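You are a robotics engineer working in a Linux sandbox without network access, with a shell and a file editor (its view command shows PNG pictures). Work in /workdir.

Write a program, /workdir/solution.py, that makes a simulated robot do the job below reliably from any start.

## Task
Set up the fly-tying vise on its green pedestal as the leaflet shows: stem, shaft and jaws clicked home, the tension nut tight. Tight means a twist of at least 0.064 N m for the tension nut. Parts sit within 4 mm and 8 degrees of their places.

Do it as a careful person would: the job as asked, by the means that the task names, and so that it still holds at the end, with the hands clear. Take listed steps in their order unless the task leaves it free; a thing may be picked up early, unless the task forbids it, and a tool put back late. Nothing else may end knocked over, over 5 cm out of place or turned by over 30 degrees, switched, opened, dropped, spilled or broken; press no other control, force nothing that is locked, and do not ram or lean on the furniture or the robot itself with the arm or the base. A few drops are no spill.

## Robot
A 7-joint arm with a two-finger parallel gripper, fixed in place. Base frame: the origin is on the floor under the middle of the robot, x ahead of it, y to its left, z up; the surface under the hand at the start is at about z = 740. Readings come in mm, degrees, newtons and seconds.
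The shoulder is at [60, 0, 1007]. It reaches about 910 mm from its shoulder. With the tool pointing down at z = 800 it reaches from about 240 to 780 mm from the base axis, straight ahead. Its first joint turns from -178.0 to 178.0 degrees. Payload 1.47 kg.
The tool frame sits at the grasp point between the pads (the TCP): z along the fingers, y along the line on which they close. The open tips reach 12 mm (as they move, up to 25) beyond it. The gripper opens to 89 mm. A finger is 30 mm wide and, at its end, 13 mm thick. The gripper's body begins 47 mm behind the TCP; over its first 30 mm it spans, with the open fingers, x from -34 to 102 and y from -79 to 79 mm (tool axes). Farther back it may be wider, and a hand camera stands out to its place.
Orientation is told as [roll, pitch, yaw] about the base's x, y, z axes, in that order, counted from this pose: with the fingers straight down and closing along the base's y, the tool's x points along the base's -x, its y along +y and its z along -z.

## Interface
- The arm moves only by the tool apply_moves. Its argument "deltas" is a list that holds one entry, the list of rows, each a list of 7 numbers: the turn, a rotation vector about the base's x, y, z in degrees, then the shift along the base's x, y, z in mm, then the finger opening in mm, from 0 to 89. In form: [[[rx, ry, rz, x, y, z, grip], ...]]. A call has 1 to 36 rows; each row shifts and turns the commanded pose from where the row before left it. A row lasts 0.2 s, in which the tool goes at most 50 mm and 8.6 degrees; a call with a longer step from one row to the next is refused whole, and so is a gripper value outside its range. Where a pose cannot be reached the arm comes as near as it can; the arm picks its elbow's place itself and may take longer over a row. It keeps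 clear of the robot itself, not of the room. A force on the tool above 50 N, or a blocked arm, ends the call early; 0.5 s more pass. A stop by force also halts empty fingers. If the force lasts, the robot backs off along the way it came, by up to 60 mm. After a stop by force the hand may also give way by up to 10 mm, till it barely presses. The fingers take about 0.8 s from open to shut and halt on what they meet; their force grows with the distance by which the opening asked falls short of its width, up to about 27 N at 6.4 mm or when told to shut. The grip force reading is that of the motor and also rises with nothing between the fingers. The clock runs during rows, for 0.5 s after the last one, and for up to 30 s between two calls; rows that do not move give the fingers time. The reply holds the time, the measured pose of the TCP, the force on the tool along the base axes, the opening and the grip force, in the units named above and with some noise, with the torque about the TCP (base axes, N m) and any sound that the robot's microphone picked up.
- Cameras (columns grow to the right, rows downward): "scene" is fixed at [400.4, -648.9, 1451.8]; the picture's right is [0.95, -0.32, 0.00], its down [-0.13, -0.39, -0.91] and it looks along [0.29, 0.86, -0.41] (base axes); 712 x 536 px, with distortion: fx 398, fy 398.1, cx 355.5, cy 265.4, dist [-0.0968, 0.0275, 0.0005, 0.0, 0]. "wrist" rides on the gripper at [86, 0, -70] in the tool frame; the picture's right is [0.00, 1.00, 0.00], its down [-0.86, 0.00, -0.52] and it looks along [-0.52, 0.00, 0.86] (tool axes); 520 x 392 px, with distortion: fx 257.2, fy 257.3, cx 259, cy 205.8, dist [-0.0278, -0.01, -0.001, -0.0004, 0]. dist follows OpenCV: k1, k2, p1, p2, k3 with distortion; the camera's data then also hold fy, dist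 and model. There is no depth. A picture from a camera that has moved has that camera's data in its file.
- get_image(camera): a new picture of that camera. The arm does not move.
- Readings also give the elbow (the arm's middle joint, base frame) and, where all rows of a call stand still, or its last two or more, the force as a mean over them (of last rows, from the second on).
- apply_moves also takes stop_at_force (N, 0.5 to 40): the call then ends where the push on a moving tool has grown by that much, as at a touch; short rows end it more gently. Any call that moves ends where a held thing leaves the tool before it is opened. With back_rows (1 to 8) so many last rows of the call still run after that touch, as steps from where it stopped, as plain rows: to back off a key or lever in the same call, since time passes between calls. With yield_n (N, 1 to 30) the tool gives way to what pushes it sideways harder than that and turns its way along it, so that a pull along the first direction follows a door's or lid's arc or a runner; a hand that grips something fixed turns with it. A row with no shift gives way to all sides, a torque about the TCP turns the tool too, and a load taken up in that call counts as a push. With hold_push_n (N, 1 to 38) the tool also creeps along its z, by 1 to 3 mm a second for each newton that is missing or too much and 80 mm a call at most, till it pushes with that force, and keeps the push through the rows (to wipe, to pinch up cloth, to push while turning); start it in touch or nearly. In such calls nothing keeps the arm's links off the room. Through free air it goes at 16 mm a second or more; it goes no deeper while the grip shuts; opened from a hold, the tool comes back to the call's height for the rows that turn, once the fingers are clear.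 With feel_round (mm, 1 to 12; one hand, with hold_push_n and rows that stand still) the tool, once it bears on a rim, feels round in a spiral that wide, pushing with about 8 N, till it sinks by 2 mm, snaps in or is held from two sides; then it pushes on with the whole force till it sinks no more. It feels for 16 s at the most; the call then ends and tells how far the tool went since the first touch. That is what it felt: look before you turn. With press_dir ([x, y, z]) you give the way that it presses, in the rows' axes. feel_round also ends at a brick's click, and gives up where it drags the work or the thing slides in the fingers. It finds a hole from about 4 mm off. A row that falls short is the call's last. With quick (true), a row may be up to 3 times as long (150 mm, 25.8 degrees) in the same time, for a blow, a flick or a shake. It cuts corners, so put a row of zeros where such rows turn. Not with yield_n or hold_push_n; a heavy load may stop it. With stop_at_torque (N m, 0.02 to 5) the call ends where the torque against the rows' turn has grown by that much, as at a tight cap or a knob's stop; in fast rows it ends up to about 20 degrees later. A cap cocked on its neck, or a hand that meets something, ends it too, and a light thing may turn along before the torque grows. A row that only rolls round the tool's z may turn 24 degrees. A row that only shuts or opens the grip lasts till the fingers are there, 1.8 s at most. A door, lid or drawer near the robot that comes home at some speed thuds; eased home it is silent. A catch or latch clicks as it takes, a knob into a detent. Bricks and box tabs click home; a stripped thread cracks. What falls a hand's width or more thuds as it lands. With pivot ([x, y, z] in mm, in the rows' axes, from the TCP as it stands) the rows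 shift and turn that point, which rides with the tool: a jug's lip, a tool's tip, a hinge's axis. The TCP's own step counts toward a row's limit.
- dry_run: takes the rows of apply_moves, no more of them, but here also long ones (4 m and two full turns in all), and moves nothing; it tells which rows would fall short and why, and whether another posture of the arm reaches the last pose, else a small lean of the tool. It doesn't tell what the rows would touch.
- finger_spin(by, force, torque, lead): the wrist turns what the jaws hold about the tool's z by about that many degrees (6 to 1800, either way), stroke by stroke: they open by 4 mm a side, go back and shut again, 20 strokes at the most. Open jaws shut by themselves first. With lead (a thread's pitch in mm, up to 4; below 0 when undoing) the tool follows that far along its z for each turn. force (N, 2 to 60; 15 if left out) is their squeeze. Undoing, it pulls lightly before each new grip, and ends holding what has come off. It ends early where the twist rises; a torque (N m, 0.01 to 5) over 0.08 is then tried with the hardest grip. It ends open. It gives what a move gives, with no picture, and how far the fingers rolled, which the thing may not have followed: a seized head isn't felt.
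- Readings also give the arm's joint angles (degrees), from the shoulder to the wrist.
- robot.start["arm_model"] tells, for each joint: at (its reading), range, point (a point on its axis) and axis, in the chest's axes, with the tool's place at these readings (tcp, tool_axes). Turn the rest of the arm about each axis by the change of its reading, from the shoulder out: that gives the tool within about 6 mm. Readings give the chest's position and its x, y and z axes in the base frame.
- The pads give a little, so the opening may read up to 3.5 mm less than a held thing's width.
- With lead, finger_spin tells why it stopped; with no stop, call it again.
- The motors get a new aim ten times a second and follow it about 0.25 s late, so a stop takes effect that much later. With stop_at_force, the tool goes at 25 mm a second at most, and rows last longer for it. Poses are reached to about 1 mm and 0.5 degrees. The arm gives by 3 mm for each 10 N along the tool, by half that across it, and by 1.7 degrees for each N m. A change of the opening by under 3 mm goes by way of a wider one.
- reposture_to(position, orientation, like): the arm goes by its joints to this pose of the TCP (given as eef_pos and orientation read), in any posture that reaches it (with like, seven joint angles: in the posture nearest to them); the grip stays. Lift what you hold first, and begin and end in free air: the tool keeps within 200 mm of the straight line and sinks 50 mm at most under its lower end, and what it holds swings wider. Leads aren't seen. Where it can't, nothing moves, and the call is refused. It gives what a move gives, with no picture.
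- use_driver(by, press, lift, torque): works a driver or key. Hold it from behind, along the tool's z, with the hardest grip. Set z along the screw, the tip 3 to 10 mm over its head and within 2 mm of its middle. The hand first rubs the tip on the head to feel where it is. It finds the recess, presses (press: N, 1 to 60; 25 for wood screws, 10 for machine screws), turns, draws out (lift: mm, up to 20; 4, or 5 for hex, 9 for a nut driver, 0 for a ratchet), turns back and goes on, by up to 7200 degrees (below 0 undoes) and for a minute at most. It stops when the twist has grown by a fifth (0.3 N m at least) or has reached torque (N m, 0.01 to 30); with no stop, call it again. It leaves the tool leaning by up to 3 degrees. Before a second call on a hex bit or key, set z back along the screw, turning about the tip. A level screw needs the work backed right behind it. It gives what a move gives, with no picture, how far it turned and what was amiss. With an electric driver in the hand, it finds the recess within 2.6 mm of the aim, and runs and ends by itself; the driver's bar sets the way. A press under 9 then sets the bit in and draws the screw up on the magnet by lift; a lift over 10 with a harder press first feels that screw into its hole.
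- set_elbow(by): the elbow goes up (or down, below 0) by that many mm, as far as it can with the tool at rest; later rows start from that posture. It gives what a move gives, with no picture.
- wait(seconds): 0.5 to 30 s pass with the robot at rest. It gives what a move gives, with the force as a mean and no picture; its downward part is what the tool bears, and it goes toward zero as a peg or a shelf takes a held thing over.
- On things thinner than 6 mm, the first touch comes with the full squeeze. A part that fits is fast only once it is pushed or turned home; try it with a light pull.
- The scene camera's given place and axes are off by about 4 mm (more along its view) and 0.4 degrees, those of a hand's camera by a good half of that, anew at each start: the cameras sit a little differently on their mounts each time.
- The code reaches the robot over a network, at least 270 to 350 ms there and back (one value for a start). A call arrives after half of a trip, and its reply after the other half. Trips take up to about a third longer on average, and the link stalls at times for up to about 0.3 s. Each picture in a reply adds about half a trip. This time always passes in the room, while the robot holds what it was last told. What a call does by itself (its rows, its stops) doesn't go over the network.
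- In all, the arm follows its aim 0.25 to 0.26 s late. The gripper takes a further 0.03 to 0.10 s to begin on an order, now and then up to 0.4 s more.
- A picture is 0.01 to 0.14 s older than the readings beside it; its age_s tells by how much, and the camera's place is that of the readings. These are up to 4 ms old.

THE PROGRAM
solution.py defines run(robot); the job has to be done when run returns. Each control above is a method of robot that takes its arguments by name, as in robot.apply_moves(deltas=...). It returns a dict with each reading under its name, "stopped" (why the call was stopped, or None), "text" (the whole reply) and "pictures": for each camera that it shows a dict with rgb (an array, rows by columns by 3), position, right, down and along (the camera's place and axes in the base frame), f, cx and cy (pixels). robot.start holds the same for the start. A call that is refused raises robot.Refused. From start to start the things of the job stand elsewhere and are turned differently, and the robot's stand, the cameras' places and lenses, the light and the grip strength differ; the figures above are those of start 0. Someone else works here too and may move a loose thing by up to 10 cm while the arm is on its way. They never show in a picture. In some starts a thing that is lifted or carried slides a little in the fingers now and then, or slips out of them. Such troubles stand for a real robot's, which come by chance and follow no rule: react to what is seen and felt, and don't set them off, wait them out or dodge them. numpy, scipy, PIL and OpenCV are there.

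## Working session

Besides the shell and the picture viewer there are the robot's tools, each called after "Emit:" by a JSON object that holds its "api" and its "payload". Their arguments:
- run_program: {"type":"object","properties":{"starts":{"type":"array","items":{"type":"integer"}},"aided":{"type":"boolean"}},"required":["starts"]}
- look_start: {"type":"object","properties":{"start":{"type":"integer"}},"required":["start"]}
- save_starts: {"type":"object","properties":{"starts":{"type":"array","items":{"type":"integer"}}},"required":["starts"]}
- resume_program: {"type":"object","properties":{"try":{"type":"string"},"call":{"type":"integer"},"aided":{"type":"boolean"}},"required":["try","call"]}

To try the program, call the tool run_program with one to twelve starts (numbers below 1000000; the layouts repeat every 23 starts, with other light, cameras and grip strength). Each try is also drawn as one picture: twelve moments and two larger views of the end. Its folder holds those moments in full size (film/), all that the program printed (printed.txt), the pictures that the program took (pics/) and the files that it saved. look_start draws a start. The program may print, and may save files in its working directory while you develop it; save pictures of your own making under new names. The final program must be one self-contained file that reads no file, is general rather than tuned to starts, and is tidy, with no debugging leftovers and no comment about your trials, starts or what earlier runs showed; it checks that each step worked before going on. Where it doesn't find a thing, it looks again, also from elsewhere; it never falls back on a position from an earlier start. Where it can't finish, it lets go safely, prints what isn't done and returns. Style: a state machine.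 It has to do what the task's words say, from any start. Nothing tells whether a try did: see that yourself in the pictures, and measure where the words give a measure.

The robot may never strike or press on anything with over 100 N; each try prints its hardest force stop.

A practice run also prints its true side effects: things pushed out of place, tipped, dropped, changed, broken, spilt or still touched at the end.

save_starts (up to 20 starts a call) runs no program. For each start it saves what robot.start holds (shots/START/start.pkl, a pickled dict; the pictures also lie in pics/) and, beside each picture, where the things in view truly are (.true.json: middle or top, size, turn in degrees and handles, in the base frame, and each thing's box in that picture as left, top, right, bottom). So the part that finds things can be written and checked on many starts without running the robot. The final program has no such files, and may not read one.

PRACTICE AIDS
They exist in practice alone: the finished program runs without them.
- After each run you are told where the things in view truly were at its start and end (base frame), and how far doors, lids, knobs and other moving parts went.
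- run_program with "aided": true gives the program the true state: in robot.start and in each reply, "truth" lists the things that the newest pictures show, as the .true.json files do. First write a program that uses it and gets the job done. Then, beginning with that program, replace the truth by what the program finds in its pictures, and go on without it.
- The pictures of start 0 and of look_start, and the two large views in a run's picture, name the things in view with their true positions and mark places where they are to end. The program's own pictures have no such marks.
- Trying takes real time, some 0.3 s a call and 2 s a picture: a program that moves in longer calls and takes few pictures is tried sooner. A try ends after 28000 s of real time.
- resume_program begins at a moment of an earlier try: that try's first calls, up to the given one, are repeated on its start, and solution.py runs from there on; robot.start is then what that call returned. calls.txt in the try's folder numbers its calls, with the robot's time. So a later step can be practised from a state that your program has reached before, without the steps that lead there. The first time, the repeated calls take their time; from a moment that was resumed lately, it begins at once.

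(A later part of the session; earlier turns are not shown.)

```bash
cd /workdir && grep -B12 -A10 "finge" runs/036_start6/log.txt | sed 's/  */ /g' | cut -c1-230 | head -50;  grep -B3 -A3 "finge" runs/029_start1/log.txt | sed 's/  */ /g' | cut -c1-250 | head -20; sed -n '/> 8[0-9][0-9] aim tension nut/,/put_on tension nut/p' runs/040_start3/log.txt | grep "measure\|close\|slid\|plan" | cut -c1-200; grep "measure tension nut\|measure crank\|measure washer" runs/040_start3/log.txt
```

```text
> 391 plan stacker cup cpu 132
 plan park g2.3 c2.4 lean 60/60 short 0 w 18.6 [-12.8 0. 3.2] r[ 0. 60. 0.] 9s
> 391 take stacker cup cpu 141
 392 apply {sum: [0.0, 0.0, 0.0], n: 1, grip: 27.6} t 772.0 [234.1, 458.7, 824.2] F [-0.5, -0.4, 0.1] op 27.6 
 393 repos t 773.5 [235.7, 459.9, 935.1] F [-0.3, 0.2, 0.2] op 27.6 
 394 repos t 775.7 [218.4, 487.6, 890.7] F [-0.2, 0.0, -0.5] op 27.6 
 395 repos t 778.0 [198.3, 507.4, 843.3] F [0.1, -0.5, 0.3] op 27.6 
 396 repos t 780.2 [173.6, 524.0, 798.8] F [0.8, -0.2, 0.4] op 27.6 
 measure stacker cup 0.49 moved [-0. -0.1 -0.1] [-0.7 -0.5 -0. ] err [ 0.4 -0.2 -0.1] 1
 398 apply {stop_at_force: 4, sum: [30.7, -24.0, -22.5], n: 15, grip: 27.6} t 784.6 [203.6, 499.2, 777.3] F [-0.4, -0.8, 0.3] op 27.6 
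 399 apply {sum: [0.0, 0.0, 0.0], n: 1, grip: 0.0} t 786.0 [203.3, 499.3, 777.5] F [0.7, 0.2, 0.2] op 18.9 
 401 apply {stop_at_force: 8, sum: [0.0, 0.0, 45.0], n: 16, grip: 0.0} t 790.2 [201.8, 499.6, 813.3] F [0.0, 0.7, 0.0] op 0.2 stopped in row 15: the held thing left the tool; the commanded pose is now the measured one
! SETBACK 401 take stacker cup it slipped out of the fingers
> 401 recover stacker cup cpu 141
 402 wait {seconds: 0.5} t 791.5 [201.8, 499.7, 813.4] F [0.5, -0.3, -0.2] op 0.2 
 403 apply {sum: [0.0, 0.0, 0.0], n: 1, grip: 9.2} t 792.7 [201.8, 499.7, 813.4] F [0.4, 0.7, 0.1] op 10.0 
 404 apply {stop_at_force: 8, sum: [1.5, 0.3, 9.4], n: 2, grip: 9.2} t 794.0 [206.4, 500.8, 822.0] F [0.7, -0.2, -0.9] op 10.0 
> 404 choose stacker cup cpu 141
> 404 aim stacker cup cpu 141
 405 repos t 795.2 [205.8, 500.6, 872.4] F [-0.7, 0.1, -0.6] op 10.0 
 406 repos t 797.3 [478.6, 365.3, 840.4] F [0.8, 0.0, 0.5] op 10.0 
 407 apply {sum: [0.0, 0.0, 0.0], n: 1, grip: 89.0} t 799.1 [478.9, 364.4, 840.4] F [0.1, 0.4, 0.1] op 88.8 
 409 repos t 801.8 [527.3, 305.5, 853.2] F [0.8, -0.2, 0.4] op 88.8 
632 wait {'seconds': 0.5} t 1311.2 [533.9, 127.8, 921.2] [87.8, -58.1, -11.6] F [-0.1, -0.1, 0.6] [-0.01, 0.02, 0.01] op 32.5 
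633 repos {'p': [536.4, 129.5, 920.8]} t 1312.6 [536.9, 130.3, 921.7] [88.9, -58.9, -12.7] F [0.2, 0.0, 0.1] [0.02, 0.0, 0.0] op 32.5 
634 finge {'by': 720, 'force': 15, 'torque': 0.075, 'lead': 1} t 1368.7 [535.6, 131.2, 919.9] [-89.8, -56.3, 166.1] F [0.7, 0.1, -0.4] [-0.04, 0.01, -0.02] op 32.8 fingers rolled: 693.0 | strokes: 7 | stopped: the twist at the wrist rose to the torqu
636 wait {'seconds': 0.5} t 1370.5 [535.6, 131.2, 919.9] [-89.8, -56.3, 166.1] F [0.2, -0.4, -0.4] [0.0, -0.03, 0.01] op 32.8 
637 wait {'seconds': 0.5} t 1371.9 [535.6, 131.2, 919.9] [-89.8, -56.3, 166.1] F [-0.3, -0.3, 0.7] [0.0, 0.0, -0.03] op 32.8 
638 wait {'seconds': 0.5} t 1373.3 [535.6, 131.2, 919.9] [-89.8, -56.3, 166.1] F [-0.2, -0.4, -0.3] [-0.01, -0.02, -0.04] op 32.8 
 measure shaft 0.42 moved [-0.6  0.3 -1.3] [ 0.4  0.6 -0.1] rel [-0.6 -0.7 -1.8] r[ 0.2 -0.3 -0.2] err [-0.5  0.  -1.8] 3
 close tension nut 0.48 [606.2  78.4 756.6] r[  0.    0.  -48.8] moved [1.1 2.  0.1] tilt 0 err [ 0.2 -0.6  0.6] 3
> 878 plan tension nut cpu 2
 plan fit g0.5 c0.8 lean 0/90 short 0 w 21.3 [ 0.   0.  28.2] r[  0. 180.   0.] 0s
 measure tension nut 0.44 moved [ 0.4 -0.1 -0.3] [-0.1  0.  -0. ]  err [ 0.5 -0.6  0.3] 1
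 slid False true [-0.1  0.3  0.5] 0.56
 measure tension nut 0.44 moved [ 0.4 -0.1 -0.3] [-0.1  0.  -0. ]  err [ 0.5 -0.6  0.3] 1
 measure tension nut 0.62 moved [ 1.9 -0.8  1.9] [ 0.2 -0.1  0.7] rel [-0.5  1.2  0.3] r[ 0.2 -0.1  0.5] err [-0.  -0.5  0.3] 3
 measure crank 0.61 moved [ 0.2 -0.8 -0.4] [-0.2  0.   0.8] rel [-0.6 -0.5 -0.4] r[ 0.1 -0.8 -0. ] err [ 0.6  0.3 -0.8] 3
```

```bash
cd /workdir && python - <<'E'
import re,glob,numpy as np,collections
D=collections.defaultdict(list)
for f in sorted(glob.glob('runs/03[3-9]*/log.txt')+glob.glob('runs/04*/log.txt')):
    for l in open(f):
        m=re.match(r' measure ([a-z ]+) (\S+) moved.*rel \[(.*?)\] r\[(.*?)\] err \[(.*?)\] (\d+)',l)
        if m and float(m[2])>.3:
            v=[np.array(m[k].split(),float) for k in (3,4,5)]
            if np.abs(v[2]).max()<6: D[m[1]].append(np.r_[float(m[2]),v[0],v[1],v[2]])
np.set_printoptions(precision=1,suppress=True,linewidth=200)
for k,v in D.items():
    v=np.array(v); print('%-15s'%k,len(v),'sc %.2f'%v[:,0].mean(),'rel',v[:,1:4].mean(0),v[:,1:4].std(0),'r',v[:,4:7].mean(0),v[:,4:7].std(0),'err',v[:,7:].mean(0),v[:,7:].std(0))
E
grep -h "feel_round" runs/0[234]*/log.txt | grep -o "the tool went.*" | sed 's/\[.*\]//' | cut -c1-200 | sort | uniq -c | sort -rn | head; cat src/c_vision.py | sed -n 1,261p
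```

```text
red spool       7 sc 0.65 rel [ 0.2 -0.1  0. ] [0.2 0.4 0.2] r [-0.2 -0.1 -0.9] [0.3 0.2 2.5] err [ 0.1 -0.1  0.5] [0.3 0.2 0.2]
yellow spool    7 sc 0.64 rel [ 0.  -0.   0.1] [0.5 0.3 0.4] r [-0.1 -0.1  0.6] [0.2 0.2 2.7] err [0.3 0.1 0.6] [0.3 0.3 0.4]
stacker cup     5 sc 0.58 rel [-0.3 -0.1 -0.6] [0.3 0.2 0.2] r [-0.  -0.2 -0.2] [0.3 0.4 4.6] err [ 0.3  0.  -0.6] [0.4 0.4 0.2]
stacker funnel  4 sc 0.61 rel [-0.5 -0.4  0.3] [0.5 0.1 0.1] r [-0.3  1.1 -1.9] [0.6 1.2 3.3] err [ 0.  -0.1  0.3] [0.6 0.3 0.1]
stem            35 sc 0.60 rel [ 0.3  0.1 -0. ] [0.6 0.3 0.3] r [ 0. -0. -0.] [0.1 0.1 0.2] err [-0.1  0.3 -0.4] [0.3 0.3 0.3]
stop collar     4 sc 0.64 rel [ 0.4 -0.2  0. ] [0.3 0.4 0.2] r [0.2 0.6 3. ] [0.6 0.4 3.7] err [0.1 0.1 0.2] [0.2 0.2 0.3]
bobbin cradle   7 sc 0.47 rel [0.3 0.3 0.4] [0.3 0.3 2. ] r [-0.6 -3.3  1.6] [1.1 1.1 1.9] err [ 0.6 -0.8 -0.5] [1.1 0.8 2. ]
spacer sleeve   2 sc 0.57 rel [ 0.  -0.1  0.8] [0.6 0.1 0.1] r [ 0.9 -3.   0.5] [0.4 0.1 0.5] err [ 0.2  0.7 -0.2] [0.2 0.2 0.1]
sight arm       4 sc 0.59 rel [-0.2  0.5  0.4] [0.3 0.8 1.2] r [-0.8 -3.6  0.7] [0.4 0.1 1.2] err [-0.5  0.1 -0.2] [0.2 0.5 0.5]
sight plate     5 sc 0.61 rel [-2.3  2.2 -3. ] [0.9 0.8 0.5] r [-0.2 -4.4 -0.3] [0.2 0.2 1.1] err [ 0.2 -0.1 -0.9] [0.1 0.3 0.5]
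head            3 sc 0.63 rel [-0.4 -0.4 -0.2] [0.2 0.1 0.2] r [ 0.5 -0.9  0.4] [0.2 0.2 0.1] err [-0.3 -0.3 -0.3] [0.  0.2 0.2]
shaft           16 sc 0.45 rel [-1.2 -0.4 -0.7] [0.6 0.3 0.4] r [ 0.2 -0.6  0.3] [0.4 0.3 0.4] err [-0.5 -0.4 -0.7] [0.3 0.3 0.4]
washer          1 sc 0.50 rel [-0.4  0.6 -0.1] [0. 0. 0.] r [ 0.6 -0.2 -1. ] [0. 0. 0.] err [ 0.3  0.  -0.1] [0. 0. 0.]
crank           2 sc 0.64 rel [ 0.  -0.3 -0.4] [0.6 0.1 0. ] r [ 0.3 -0.8  0. ] [0.2 0.1 0. ] err [ 0.6  0.  -0.3] [0.  0.2 0.5]
tension nut     1 sc 0.62 rel [-0.5  1.2  0.3] [0. 0. 0.] r [ 0.2 -0.1  0.5] [0. 0. 0.] err [ 0.  -0.5  0.3] [0. 0. 0.]
jaws            1 sc 0.57 rel [-1.8  0.1 -1.1] [0. 0. 0.] r [ 1.8  1.2 -0.5] [0. 0. 0.] err [ 0.4 -0.3 -0.4] [0. 0. 0.]
     37 the tool went since the first touch: 
      8 the tool went since the first touch:  | stopped in row 8: it sank and bears again, or is held from two sides; the commanded pose is now the measured one
      6 the tool went since the first touch:  | stopped in row 9: it sank and bears again, or is held from two sides; the commanded pose is now the measured one
      1 the tool went since the first touch:  | heard: snap | stopped in row 8: it sank and bears again, or is held from two sides; the commanded pose is now the measured one
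      1 the tool went since the first touch:  | heard: snap
# ---------------------------------------------------------------------------
# Pictures, and fitting a shape's edges to them.
# ---------------------------------------------------------------------------


class Picture:
    """A picture freed of distortion. Its camera sits at carrier @ mount; the
    mount is shared between pictures, so that calibrating it improves all."""

    def __init__(self, shot, carrier=None, mount=None, opening=None):
        self.focal = vec(shot["f"], shot.get("fy", shot["f"]))
        self.centre = vec(shot["cx"], shot["cy"])
        matrix = np.array([[self.focal[0], 0, shot["cx"]], [0, self.focal[1], shot["cy"]], [0, 0, 1]])
        self.size = vec(*shot["rgb"].shape[1::-1])
        maps = cv2.initUndistortRectifyMap(matrix, np.array(shot.get("dist", np.zeros(5)), float), None, matrix,
                                           shot["rgb"].shape[1::-1], cv2.CV_32FC1)
        self.rgb = cv2.remap(np.ascontiguousarray(shot["rgb"]), *maps, cv2.INTER_CUBIC,
                             borderMode=cv2.BORDER_REPLICATE)
        if carrier is None:
            carrier, mount = pose(shot["position"], frame(shot["along"], vec(*shot["right"]))), np.eye(4)
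        self.carrier, self.mount, self.opening = carrier, mount, opening
        self.maps = {}

    @property
    def camera(self):
        return self.carrier @ self.mount

    @property
    def eye(self):
        return self.camera[:3, 3]

    @cached_property
    def tones(self):
        """Colours on a scale that gives dark edges their due."""
        return cv2.GaussianBlur(np.sqrt(self.rgb.astype(np.float32) + 4) * 16, (0, 0), 0.6)

    @cached_property
    def logs(self):
        return np.log(cv2.GaussianBlur(self.rgb.astype(np.float32), (0, 0), 1.0) + 6)

    @cached_property
    def clear(self):
        """The pixels that the fingers leave free."""
        mask = np.zeros(self.rgb.shape[:2], np.uint8)
        mask[4:-4, 4:-4] = 1
        if self.opening is not None:
            for corners in box_corners(hand_boxes(self.opening)[:7]):
                corners[:, 2] = np.maximum(corners[:, 2], -55)
                pixels = self.project(apply(self.carrier, corners))[0]
                cv2.fillConvexPoly(mask, cv2.convexHull(np.round(pixels).astype(np.int32)), 0)
        return cv2.erode(mask, np.ones((5, 5), np.uint8)).astype(bool)

    def edge_map(self, slack):
        """For each pixel and each of eight directions, from 0 to 255: is there
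        an edge with that normal within so many pixels?"""
        if slack not in self.maps:
            dx, dy = (cv2.Sobel(self.tones, cv2.CV_32F, k, 1 - k, scale=1 / 8) for k in (1, 0))
            xx, yy, xy = (dx * dx).sum(2), (dy * dy).sum(2), (dx * dy).sum(2)
            power, normal = np.hypot(xx - yy, 2 * xy), np.arctan2(2 * xy, xx - yy)
            strength = 255 * power / (power + 50 + 0.5 * cv2.dilate(power, np.ones((3, 3)))) * 1.5
            disc = cv2.getStructuringElement(cv2.MORPH_ELLIPSE, (2 * slack + 1, 2 * slack + 1))
            layers = [strength * np.maximum(np.cos(normal - k * np.pi / 4), 0) ** 2 for k in range(8)]
            layers = [cv2.GaussianBlur(cv2.dilate(layer, disc), (0, 0), 0.3 + slack / 3) for layer in layers]
            self.maps[slack] = np.dstack(layers).astype(np.uint8)
        return self.maps[slack]

    def project(self, points):
        """Pixels of the points, and their depths."""
        camera = self.camera
        local = (points - camera[:3, 3]) @ camera[:3, :3]
        return local[..., :2] / np.maximum(local[..., 2:], 1) * self.focal + self.centre, local[..., 2]

    def on_level(self, pixels, height):
        """Where the pixels' rays meet a level plane."""
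        rays = np.c_[(pixels - self.centre) / self.focal, np.ones(len(pixels))] @ self.camera[:3, :3].T
        return self.eye + rays * ((height - self.eye[2]) / np.minimum(rays[:, 2:], -1e-3))

    def read(self, image, pixels):
        index = np.clip(np.round(pixels), 0, self.size - 1).astype(int)
        return image[index[..., 1], index[..., 0]]

    def shows(self, points):
        pixels, depth = self.project(points)
        return self.read(self.clear, pixels) & (depth > 20)

    def peaks(self, pixels, normals, reach):
        """Offsets and weights of the picture's edges along each normal."""
        steps = np.arange(-reach - 1, reach + 1.01, 0.5)
        tangents = np.c_[-normals[:, 1], normals[:, 0]]
        profile = 0
        for aside in (-1, 0, 1):
            places = ((pixels + aside * tangents)[:, None] + steps[:, None] * normals[:, None]).astype(np.float32)
            profile = profile + cv2.remap(self.tones, places, None, cv2.INTER_CUBIC,
                                          borderMode=cv2.BORDER_REPLICATE) / 3
        slope = np.linalg.norm(profile[:, 2:] - profile[:, :-2], axis=2)
        before, here, after = slope[:, :-2], slope[:, 1:-1], slope[:, 2:]
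        is_peak = (here > before) & (here >= after)
        offsets = steps[2:-2] + 0.25 * (before - after) / np.minimum(before - 2 * here + after, -1e-6)
        weights = here ** 2 / (here ** 2 + 100) * (0.3 + 0.7 * here / (here.max(1, keepdims=True) + 1e-6))
        return offsets * is_peak, weights * is_peak


ROUGH = ((9, 3.5), (7, 2.5), (5, 1.7), (4, 1.1), (3, 0.8))
FINE = ROUGH[2:]


def visible_edges(shape, at, picture, screens=()):
    """The shape's edge points that the picture shows, with their pixels and
    their normals in the picture. Screens are (shape, pose) pairs in the way."""
    eye = apply(inverse(at), picture.eye)
    points, tangents, exists = shape.edges(eye)
    points, tangents = points[exists], tangents[exists]
    placed = apply(at, points)
    pixels, depth = picture.project(placed)
    along = picture.project(placed + 0.1 * tangents @ at[:3, :3].T)[0] - pixels
    keep = picture.shows(placed) & (np.linalg.norm(along, axis=1) * depth > 0.025 * picture.focal[0])
    keep[keep] = ~shape.hides(points[keep], eye)
    for other, other_at in screens:
        back = inverse(other_at)
        keep[keep] = ~other.hides(apply(back, placed[keep]), apply(back, picture.eye), -0.4)
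    along = unit(along[keep])
    return placed[keep], pixels[keep], np.c_[-along[:, 1], along[:, 0]]


@dataclass
class Match:
    at: np.ndarray
    score: float
    evidence: list      # for each picture: edge points, normals, and how well each agrees

    @property
    def support(self):
        """The edges that show, less those that should and do not."""
        return sum((agreement - 0.3).sum() for *_, agreement in self.evidence)

    def own_score(self, rivals):
        """The score without the edges that other things account for."""
        total, count = 0.0, 5
        for picture, points, normals, agreement in self.evidence:
            pixels, depth = picture.project(points)
            own = np.ones(len(points), bool)
            for shape, at in rivals:
                _, theirs, their_normals = visible_edges(shape, at, picture)
                close = cdist(pixels, theirs) < np.maximum(1.3 * picture.focal[0] / depth, 2.0)[:, None]
                own &= ~(close & (np.abs(normals @ their_normals.T) > 0.8)).any(1)
            total, count = total + agreement[own].sum(), count + len(points)
        return total / count


def fit(shape, guess, spread, pictures, screens=(), schedule=ROUGH, calibrate=False, pivot=(0, 0, 0)):
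    """Moves the shape until its edges lie on the pictures' edges. The spread tells
    how far it may be from the guess: three shifts, and three turns about its pivot.
    With calibrate, the camera's mount on the hand is corrected as well."""
    at = guess.copy()
    limits = np.r_[spread, (2, 2, 3, 0.3, 0.3, 0.3) if calibrate else [1e-4] * 6, [0.25] * 3 * len(pictures)]
    total = np.zeros(len(limits))
    for reach, sigma in schedule:
        rows, offsets, weights, shown = [], [], [], []
        for k, picture in enumerate(pictures):
            points, pixels, normals = visible_edges(shape, at, picture, screens)
            if len(points) < 4:
                continue
            axes, depth = picture.camera[:3, :3], picture.project(points)[1]
            pull = np.c_[normals * picture.focal, -(normals * (pixels - picture.centre)).sum(1)] / depth[:, None]
            pull = pull @ axes.T
            row = np.zeros((len(points), len(limits)))
            row[:, :6] = np.c_[pull, np.radians(np.cross(points - apply(at, pivot), pull))]
            row[:, 6:12] = -np.c_[pull @ axes, np.radians(np.cross(points - picture.eye, pull)) @ axes]
            row[:, 12 + 3 * k:15 + 3 * k] = -pull
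            slack = row[:, 12:] @ total[12:]
            offset, weight = picture.peaks(pixels + slack[:, None] * normals, normals, reach)
            rows.append(row), offsets.append(offset), weights.append(weight), shown.append((picture, points, normals))
        if not rows:
            return Match(guess, 0.0, [])
        rows, offsets, weights = np.vstack(rows), np.vstack(offsets), np.vstack(weights)
        stiffness, change = 6 * sigma ** 2 / limits ** 2, np.zeros(len(limits))
        for _ in range(8):
            belief = weights * np.exp(-0.5 * ((offsets - (rows @ change)[:, None]) / sigma) ** 2)
            belief /= belief.sum(1, keepdims=True) + 0.1
            change = np.linalg.solve(rows.T @ (rows * belief.sum(1)[:, None]) + np.diag(stiffness),
                                     rows.T @ (belief * offsets).sum(1) - stiffness * total)
        total += change
        at = shift(change[:3]) @ turn(change[3:6], norm(change[3:6]), apply(at, pivot)) @ at
        if calibrate:
            pictures[0].mount[:] = pictures[0].mount @ pose(change[6:9], rotation(change[9:12]))
    agreement = (weights * np.exp(-0.5 * ((offsets - (rows @ change)[:, None]) / 0.8) ** 2)).max(1)
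    shares = np.split(agreement, np.cumsum([len(points) for _, points, _ in shown]))
    return Match(at, agreement.sum() / (len(agreement) + 5), [(*each, share) for each, share in zip(shown, shares)])


def rate(shape, poses, pictures, slack):
    """How well the shape's edges agree with the pictures in each of the poses,
    if they may be off by the slack."""
    total, count = np.zeros(len(poses)), np.full(len(poses), 0.3)
    middles = poses[:, :3, :3] @ shape.middle + poses[:, :3, 3]
    for picture in pictures:
        distances = np.linalg.norm(middles - picture.eye, axis=1)
        chosen = np.flatnonzero(picture.shows(middles) & (distances < 480))
        if not len(chosen):
            continue
        edges = picture.edge_map(int(np.clip(round(slack * picture.focal[0] / distances[chosen].mean()), 0, 6)))
        for some in np.array_split(chosen, len(chosen) // 1000 + 1):
            local = (inverse(picture.camera) @ poses[some]).astype(np.float32)
            axes = local[:, :3, :3]
            sights = np.einsum("nij,ni->nj", poses[some, :3, :3], picture.eye - middles[some]).astype(np.float32)
            outlines = shape.outlines[(sights @ SIGHTS.T).argmax(1)]
            points, tangents = axes @ outlines[:, :3] + local[:, :3, 3:], axes @ outlines[:, 3:]
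            rays = points[:, :2] / np.maximum(points[:, 2:], 1)
            along = tangents[:, :2] - rays * tangents[:, 2:]
            normal = (np.arctan2(along[:, 0], -along[:, 1]) * np.float32(8 / np.pi) + np.float32(8.5)).astype(int) & 7
            column, row = (np.clip(rays[:, k] * float(picture.focal[k]) + float(picture.centre[k] + 0.5), 0,
                                   float(picture.size[k] - 1)).astype(int) for k in (0, 1))
            seen, weight = picture.clear[row, column], np.minimum(1, 300 / distances[some]) ** 2
            total[some] += weight * (edges[row, column, normal] * seen).mean(1) / 255
            count[some] += weight * seen.mean(1)
    return total / count


def polish(shape, at, spread, pictures, slacks=(3, 2, 2, 1, 1)):
    """The best rated pose near a guess, and its rating."""
    for k, slack in enumerate(slacks):
        poses = wobbled(at, vec(*spread) * 0.65 ** k, 250, shape.middle)
        ratings = rate(shape, poses, pictures, slack)
        at = poses[ratings.argmax()]
    return at, ratings.max()


def grid(reach, step):
    line = np.arange(-int(reach / step), int(reach / step) + 1) * float(step)
    return np.stack(np.meshgrid(line, line, [0]), -1).reshape(-1, 3)


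def scattered(poses, offsets):
    """Each of the poses shifted by each of the offsets."""
    result = np.repeat(np.array(poses)[:, None], len(offsets), 1)
    result[..., :3, 3] += offsets
    return result.reshape(-1, 4, 4)


def search(shape, guess, reach, turns, pictures, step=2.0):
    """The best level shift within reach, with the best of the turns."""
    poses = scattered([turn(Z, angle, guess[:3, 3]) @ guess for angle in turns], grid(reach, step))
    return poses[rate(shape, poses, pictures, step / 2).argmax()]


class Imprint:
    """The edges of a held part, just where one picture shows them."""

    def __init__(self, shape, at, picture):
        self.points, pixels, self.normals = visible_edges(shape, at, picture)
        offsets, weights = picture.peaks(pixels, self.normals, 4)
        best = (weights * np.exp(-0.5 * (offsets / 2.5) ** 2)).argmax(1)[:, None]
        self.shifts = np.take_along_axis(offsets, best, 1) * self.normals
        self.weights = np.take_along_axis(weights, best, 1)

    def agreement(self, motion, picture):
        """The share of the edges that another picture shows where this motion takes them."""
        points = apply(motion, self.points)
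        offsets, weights = picture.peaks(picture.project(points)[0] + self.shifts, self.normals, 2)
        found = (np.minimum(weights, self.weights) * np.exp(-0.5 * (offsets / 0.8) ** 2)).max(1)
        return found @ picture.shows(points) / self.weights.sum()
```

```bash
cd /workdir && cat src/g_find.py
```

```text
# ---------------------------------------------------------------------------
# Finding things in pictures.
# ---------------------------------------------------------------------------

CELL = 4.0
CELL_LINE = np.arange(-960, 961, CELL)
CELLS = np.stack(np.meshgrid(CELL_LINE + SHOULDER[0], CELL_LINE, [TABLE]), -1)[:, :, 0]
GREEN, BLUE, BRIGHT = np.float32([[-0.6, 1, -0.4], [-1, 0, 1], [0.3, 0.5, 0.2]])
COLOURS = {"red": lambda colours: colours @ GREEN < -0.25,
           "yellow": lambda colours: colours @ GREEN > 0.12,
           "blue": lambda colours: (colours @ (BLUE - 2 * GREEN) > 0.25) & (colours @ BLUE > 0.05)
           & (colours @ BRIGHT > -0.7),
           "pale": lambda colours: (colours @ BRIGHT > 0.05) & (np.abs(colours @ BLUE + 0.52) < 0.38),
           "black": lambda colours: colours @ BRIGHT < -0.8,
           "any": lambda colours: colours @ BRIGHT < np.inf}


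def plan_view(pictures, within):
    """The pictures' colours laid out on the table's level, and where they reach."""
    points = CELLS + 5 * Z
    total, weights = np.zeros(CELLS.shape), np.zeros(CELLS.shape[:2])
    for picture in pictures:
        near = np.linalg.norm(points - picture.eye, axis=2) < within
        near[near] = picture.shows(points[near])
        weight = (300 / np.linalg.norm(points[near] - picture.eye, axis=1)) ** 6
        total[near] += picture.read(picture.logs, picture.project(points[near])[0]) * weight[:, None]
        weights[near] += weight
    return total / np.maximum(weights, 1e-9)[..., None], weights > 0


def rectangles(view, size, yaws, count=1):
    """Where the view is high on a rectangle and low round it: contrasts and poses."""
    reach = int(norm(size) / 2 / CELL) + 8
    offsets = np.stack(np.meshgrid(*[np.arange(-reach, reach + 1) * CELL] * 2), -1)
    maps = []
    for yaw in yaws:
        outside = (np.abs(offsets @ rotation(Z * yaw)[:2, :2]) - vec(*size) / 2).max(2)
        inner, rim = (outside < 0) * (1.0 + 2 * (outside > -20)), (outside > 0) & (outside < 20)
        maps.append(cv2.filter2D(np.float32(view), -1, np.float32(inner / inner.sum() - rim / rim.sum()),
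                                 borderType=cv2.BORDER_CONSTANT))
    best, found = np.max(maps, 0), []
    for _ in range(count):
        cell = np.unravel_index(best.argmax(), best.shape)
        found.append((best[cell], pose(CELLS[cell], rotation(Z * yaws[np.argmax([each[cell] for each in maps])]))))
        best[np.linalg.norm(CELLS - CELLS[cell], axis=2) < min(size)] = -9
    return found


class Overview:
    """What pictures from above show of the table. Colours are taken relative to
    the table's own blue, which frees them of the light's."""

    def __init__(self, pictures, within=600):
        self.pictures = pictures
        colours, self.seen = plan_view(pictures, within)
        blue = colours @ BLUE
        self.cloth = np.median(colours[self.seen & (blue > np.percentile(blue[self.seen], 85) - 0.15)], 0)
        green, blue, bright = ((colours - self.cloth) @ measure for measure in (GREEN, BLUE, BRIGHT))
        self.bare = self.seen & (np.abs(blue) < 0.22) & (np.abs(bright) < 0.4)
        wide = cv2.morphologyEx(np.uint8(self.bare), cv2.MORPH_OPEN, np.ones((4, 4)))
        self.top = cv2.fillConvexPoly(wide * 0, cv2.convexHull(cv2.findNonZero(wide)), 1).astype(bool)
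        self.green = self.top & (green > 0.045) & (blue > -0.85) & (blue < -0.2)
        self.wood = self.top & self.seen & (blue < -0.85)
        self.white = self.seen & (bright > 0.25) & (blue > -0.8)

    def green_patch(self):
        return rectangles(self.green, PEDESTAL_SIZE[:2], range(0, 180, 5))[0]

    def pedestal(self):
        _, at = self.green_patch()
        guesses = [search(PEDESTAL, at @ turn(Z, half), 10, range(-6, 7, 2), self.pictures) for half in (0, 180)]
        return best_fit(PEDESTAL, guesses, FLAT, self.pictures)

    def boards(self):
        """The better way to give the two squares of wood to the two boards."""
        squares = [at for _, at in rectangles(self.wood, (BOARD_SIDE, BOARD_SIDE), range(0, 90, 3), 2)]
        matches = [[best_fit(shape, [at @ shift(BOARD_TOP * Z) @ turn(Z, angle) for angle in (0, 90, 180, 270)],
                             FLAT, self.pictures) for at in squares] for shape in BOARDS.values()]
        pairs = (matches[0][0], matches[1][1]), (matches[0][1], matches[1][0])
        return dict(zip(BOARDS, max(pairs, key=lambda pair: pair[0].score + pair[1].score)))

    def leaflet(self, ahead):
        """The leaflet's pose, if it shows; it faces the robot from about that bearing."""
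        view = self.white * 1.0 - self.bare
        contrast, at = rectangles(view, (420, 40), ahead - 90 + np.arange(-40, 41, 2))[0]
        return at @ shift(0, -20, 0) if contrast > 0.4 else None


FLAT = (5, 5, 0.01, 0.01, 0.01, 3)


def best_fit(shape, guesses, spread, pictures, screens=()):
    return max((fit(shape, guess, spread, pictures, screens) for guess in guesses), key=lambda match: match.score)


def nearest(pictures, point, most=5):
    return sorted((picture for picture in pictures if picture.shows(point[None])[0]),
                  key=lambda picture: norm(picture.eye - point))[:most]


def mean_reading(pictures, points, reading):
    """The mean over the pictures of reading(picture, pixels, pixels per mm) at each point."""
    total, count = np.zeros(len(points)), np.full(len(points), 1e-3)
    for picture in pictures:
        distances = np.linalg.norm(points - picture.eye, axis=1)
        shown = picture.shows(points) & (distances < 480)
        if shown.any():
            scale = picture.focal[0] / np.median(distances[shown])
            total[shown] += reading(picture, picture.project(points[shown])[0], scale)
            count[shown] += 1
    return total / count


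def busy(pictures, points):
    """Whether edges run more than one way near each point."""
    def crossing(picture, pixels, scale):
        edges = picture.read(picture.edge_map(int(np.clip(9 * scale, 4, 16))), pixels)
        return np.minimum(edges[:, :4], edges[:, 4:]).mean(1) / 255
    return mean_reading(pictures, points, crossing) > 0.15


def coloured(pictures, points, colour, cloth):
    """Whether the colour shows near each point."""
    def share(picture, pixels, scale):
        return picture.read(cv2.blur(np.float32(COLOURS[colour](picture.logs - cloth)), [int(30 * scale)] * 2), pixels)
    return mean_reading(pictures, points, share) > 0.018


def resting_poses(part, ups):
    """Poses of the part on the level z = 0, with its mark over the origin."""
    poses, cloud = [], part.shape.cloud
    for up in ups:
        at = pose(axes=frame(up).T)
        at = shift(-apply(at, part.mark) * (1, 1, 0) - apply(at, cloud)[:, 2].min() * Z) @ at
        reach = np.linalg.norm(apply(at, cloud)[:, :2], axis=1).max()
        count = 1 if part.spins > 4 and abs(up[2]) > 0.99 else int(np.clip(reach, 18, 90))
        poses += [turn(Z, 360 * k / count) @ at for k in range(count)]
    return poses


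def candidates(part, ups, spots, pictures, most=6):
    """The best matches of the part, resting at any of the spots."""
    shape, rests = part.shape, resting_poses(part, ups)
    large = shape.radius > 30
    poses = scattered(rests, spots[(np.round(spots[:, :2] / CELL) % 2 == 0).all(1)] if large else spots)
    ratings = rate(shape, poses, pictures, 4 if large else 2)
    middles, polished = poses[:, :3, :3] @ shape.middle + poses[:, :3, 3], []
    while len(polished) < 3 * most and len(poses) and ratings.max() > 0.15:
        k = ratings.argmax()
        polished.append(polish(shape, poses[k], (3, 3, 3, 7, 7, 4) if large else (2, 2, 3, 10, 10, 10), pictures))
        alike = np.abs(poses[:, :3, 2] @ poses[k, :3, 2]) > 0.7
        ratings[(np.linalg.norm(middles - middles[k], axis=1) < 12) & alike] = 0
    polished.sort(key=lambda pair: -pair[1])
    return [fit(shape, at, (3, 3, 3, 6, 6, 6), nearest(pictures, apply(at, shape.middle)), schedule=FINE)
            for at, _ in polished[:most]]


def find_parts(names, pictures, world, cells, any_way_up):
    """Looks for parts that are not in the world, and puts those found into it."""
    if "leaflet" in world.poses:
        across, back = apply(inverse(world.poses["leaflet"]), cells)[:, :2].T
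        cells = cells[(back < -5) | (np.abs(across) > 215 + 0.8 * back)]
    spots = np.c_[cells[:, :2], world.level(cells)]
    spots = spots[busy(pictures, spots + 6 * Z)]
    known = world.cloud(("pedestal", *BOARDS))
    spots = spots[KDTree(known).query(spots + 6 * Z)[0] > 7]
    queue = []
    for name in names:
        part = PARTS[name]
        ups = part.ups if any_way_up or part.spins > 4 else [Z]
        likely = spots[coloured(pictures, spots + 12 * Z, part.colour, world.cloth)]
        for match in candidates(part, ups, likely, pictures):
            cloud, mark = apply(match.at, part.shape.cloud), apply(match.at, part.mark)
            if (-5 < (cloud[:, 2] - world.level(cloud, -2)).min() < 11
                    and coloured(pictures, mark[None], part.colour, world.cloth)[0]
                    and not any(other == name and norm(mark - spot) < 10 for other, spot in world.blanks)):
                queue.append((match.score, name, match))
    while queue:
        queue.sort(key=lambda entry: entry[0] + 0.2 * (PARTS[entry[1]].shape.radius > 30))
        score, name, match = queue.pop()
        if name not in world.poses and score > 0.3:
            shape = PARTS[name].shape
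            own = match.own_score(world.screens(apply(match.at, shape.middle), within=shape.radius + 20))
            if own < score:
                queue.append((own, name, match))
            else:
                world.put(name, shape, match.at)


def take_stock(world, pictures, calibrate):
    """Puts into the world what pictures of the whole table show."""
    view = Overview(pictures)
    if "pedestal" not in world.poses:
        world.put("pedestal", PEDESTAL, view.pedestal().at)
    elif fit(PEDESTAL, world.poses["pedestal"], FLAT, pictures, world.screens(world.poses["pedestal"][:3, 3])
             ).score < 0.3 < (match := view.pedestal()).score:
        world.move_pedestal(match.at)
    for name, match in view.boards().items():
        world.put(name, BOARDS[name], match.at)
    for name in ("pedestal", *BOARDS) if calibrate else ():
        shape = world.shapes[name]
        world.put(name, shape, fit(shape, world.poses[name], FLAT, pictures, schedule=FINE, calibrate=True).at)
    outline = max(cv2.findContours(np.uint8(view.top), cv2.RETR_EXTERNAL, cv2.CHAIN_APPROX_NONE)[0], key=len)[:, 0]
    world.border, world.cloth, world.floor = CELLS[outline[:, 1], outline[:, 0]], view.cloth, TABLE
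    leaflet = view.leaflet(bearing(world.poses["pedestal"][:3, 3] - SHOULDER))
    if leaflet is not None:
        world.put("leaflet", LEAFLET, leaflet)
    wanted = [name for name in PARTS if name not in world.mounted]
    for name in wanted:
        world.drop(name)
    for name in filter(HOLDERS.get, wanted):
        shape, seat = PARTS[name].shape, world.poses[HOLDERS[name][0]] @ HOLDERS[name][1]
        match = fit(shape, seat, (2, 2, 0.5, 1, 1, 1), nearest(pictures, apply(seat, shape.middle)), schedule=FINE)
        if match.score > 0.25 and name not in world.handled:
            world.put(name, shape, match.at)
    for any_way_up in (False, True):
        find_parts([name for name in wanted if name not in world.poses and (any_way_up or name not in world.handled)],
                   pictures, world, CELLS[view.top & view.seen], any_way_up)


def laid_flat(part, match, world, pictures, screens):
    """The match of a small part that stands about level, made exactly so if that fits as well."""
    shape, at = part.shape, match.at
    if shape.radius > 40 or abs(at[2, 2]) < 0.985:
        return match
    middle = apply(at, shape.middle)
    axes = frame(Z * at[2, 2], at[:3, 0])
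    level = pose(middle - axes @ shape.middle, axes)
    cloud = apply(level, shape.cloud)
    height = (cloud[:, 2] - world.level(cloud, -2)).min()
    rests = abs(height) < 2.5
    flat = fit(shape, shift(-height * rests * Z) @ level, (2, 2, 0.01 if rests else 2, 0.01, 0.01, 3), pictures,
               screens, FINE)
    return flat if flat.score > match.score - 0.04 else match


def by_mouth(at, pictures, screens=()):
    """Of the cup's pose and that pose upside down, the one that has its mouth where the pictures do."""
    shape, mouth = PARTS[CUP].shape, Shape(1).circle(CUP_HEIGHT * Z, Z, CUP_BORE)
    mouth.solids = shape.solids
    return max((at, at @ turn(X, 180, shape.middle)),
               key=lambda each: fit(mouth, each, [0.1] * 6, pictures, screens, FINE[-1:]).support)


def close_match(part, world, pictures):
    """The part's pose in close pictures of where it was last seen."""
    shape, guess, others = part.shape, world.poses[part.name], world.without(part.name)
    screens = others.screens(apply(guess, shape.middle), within=shape.radius + 90)
    spread = (2, 2, 1, 1.5, 1.5, 2) if world.in_holder(part.name) else (3, 3, 3, 5, 5, 5)
    guesses = [guess, polish(shape, guess, (4, 4, 3, 6, 6, 5), pictures)[0]]
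    match = best_fit(shape, guesses, spread, pictures, screens)
    if match.score < 0.5:
        cells = CELLS[np.linalg.norm((CELLS - apply(guess, part.mark))[..., :2], axis=2) < 22]
        found = candidates(part, part.ups, np.c_[cells[:, :2], world.level(cells)], pictures, 3)
        match = max([match] + [fit(shape, each.at, spread, pictures, screens, FINE) for each in found],
                    key=lambda each: each.score)
    if part.name == CUP:
        match.at = by_mouth(match.at, pictures, screens)
    match = laid_flat(part, match, world, pictures, screens)
    if part.spins > 4 and abs(match.at[2, 2]) < 0.9999:
        match.at = pose(match.at[:3, 3], frame(match.at[:3, 2], Z))
    match.score = match.own_score(screens)
    return match
```

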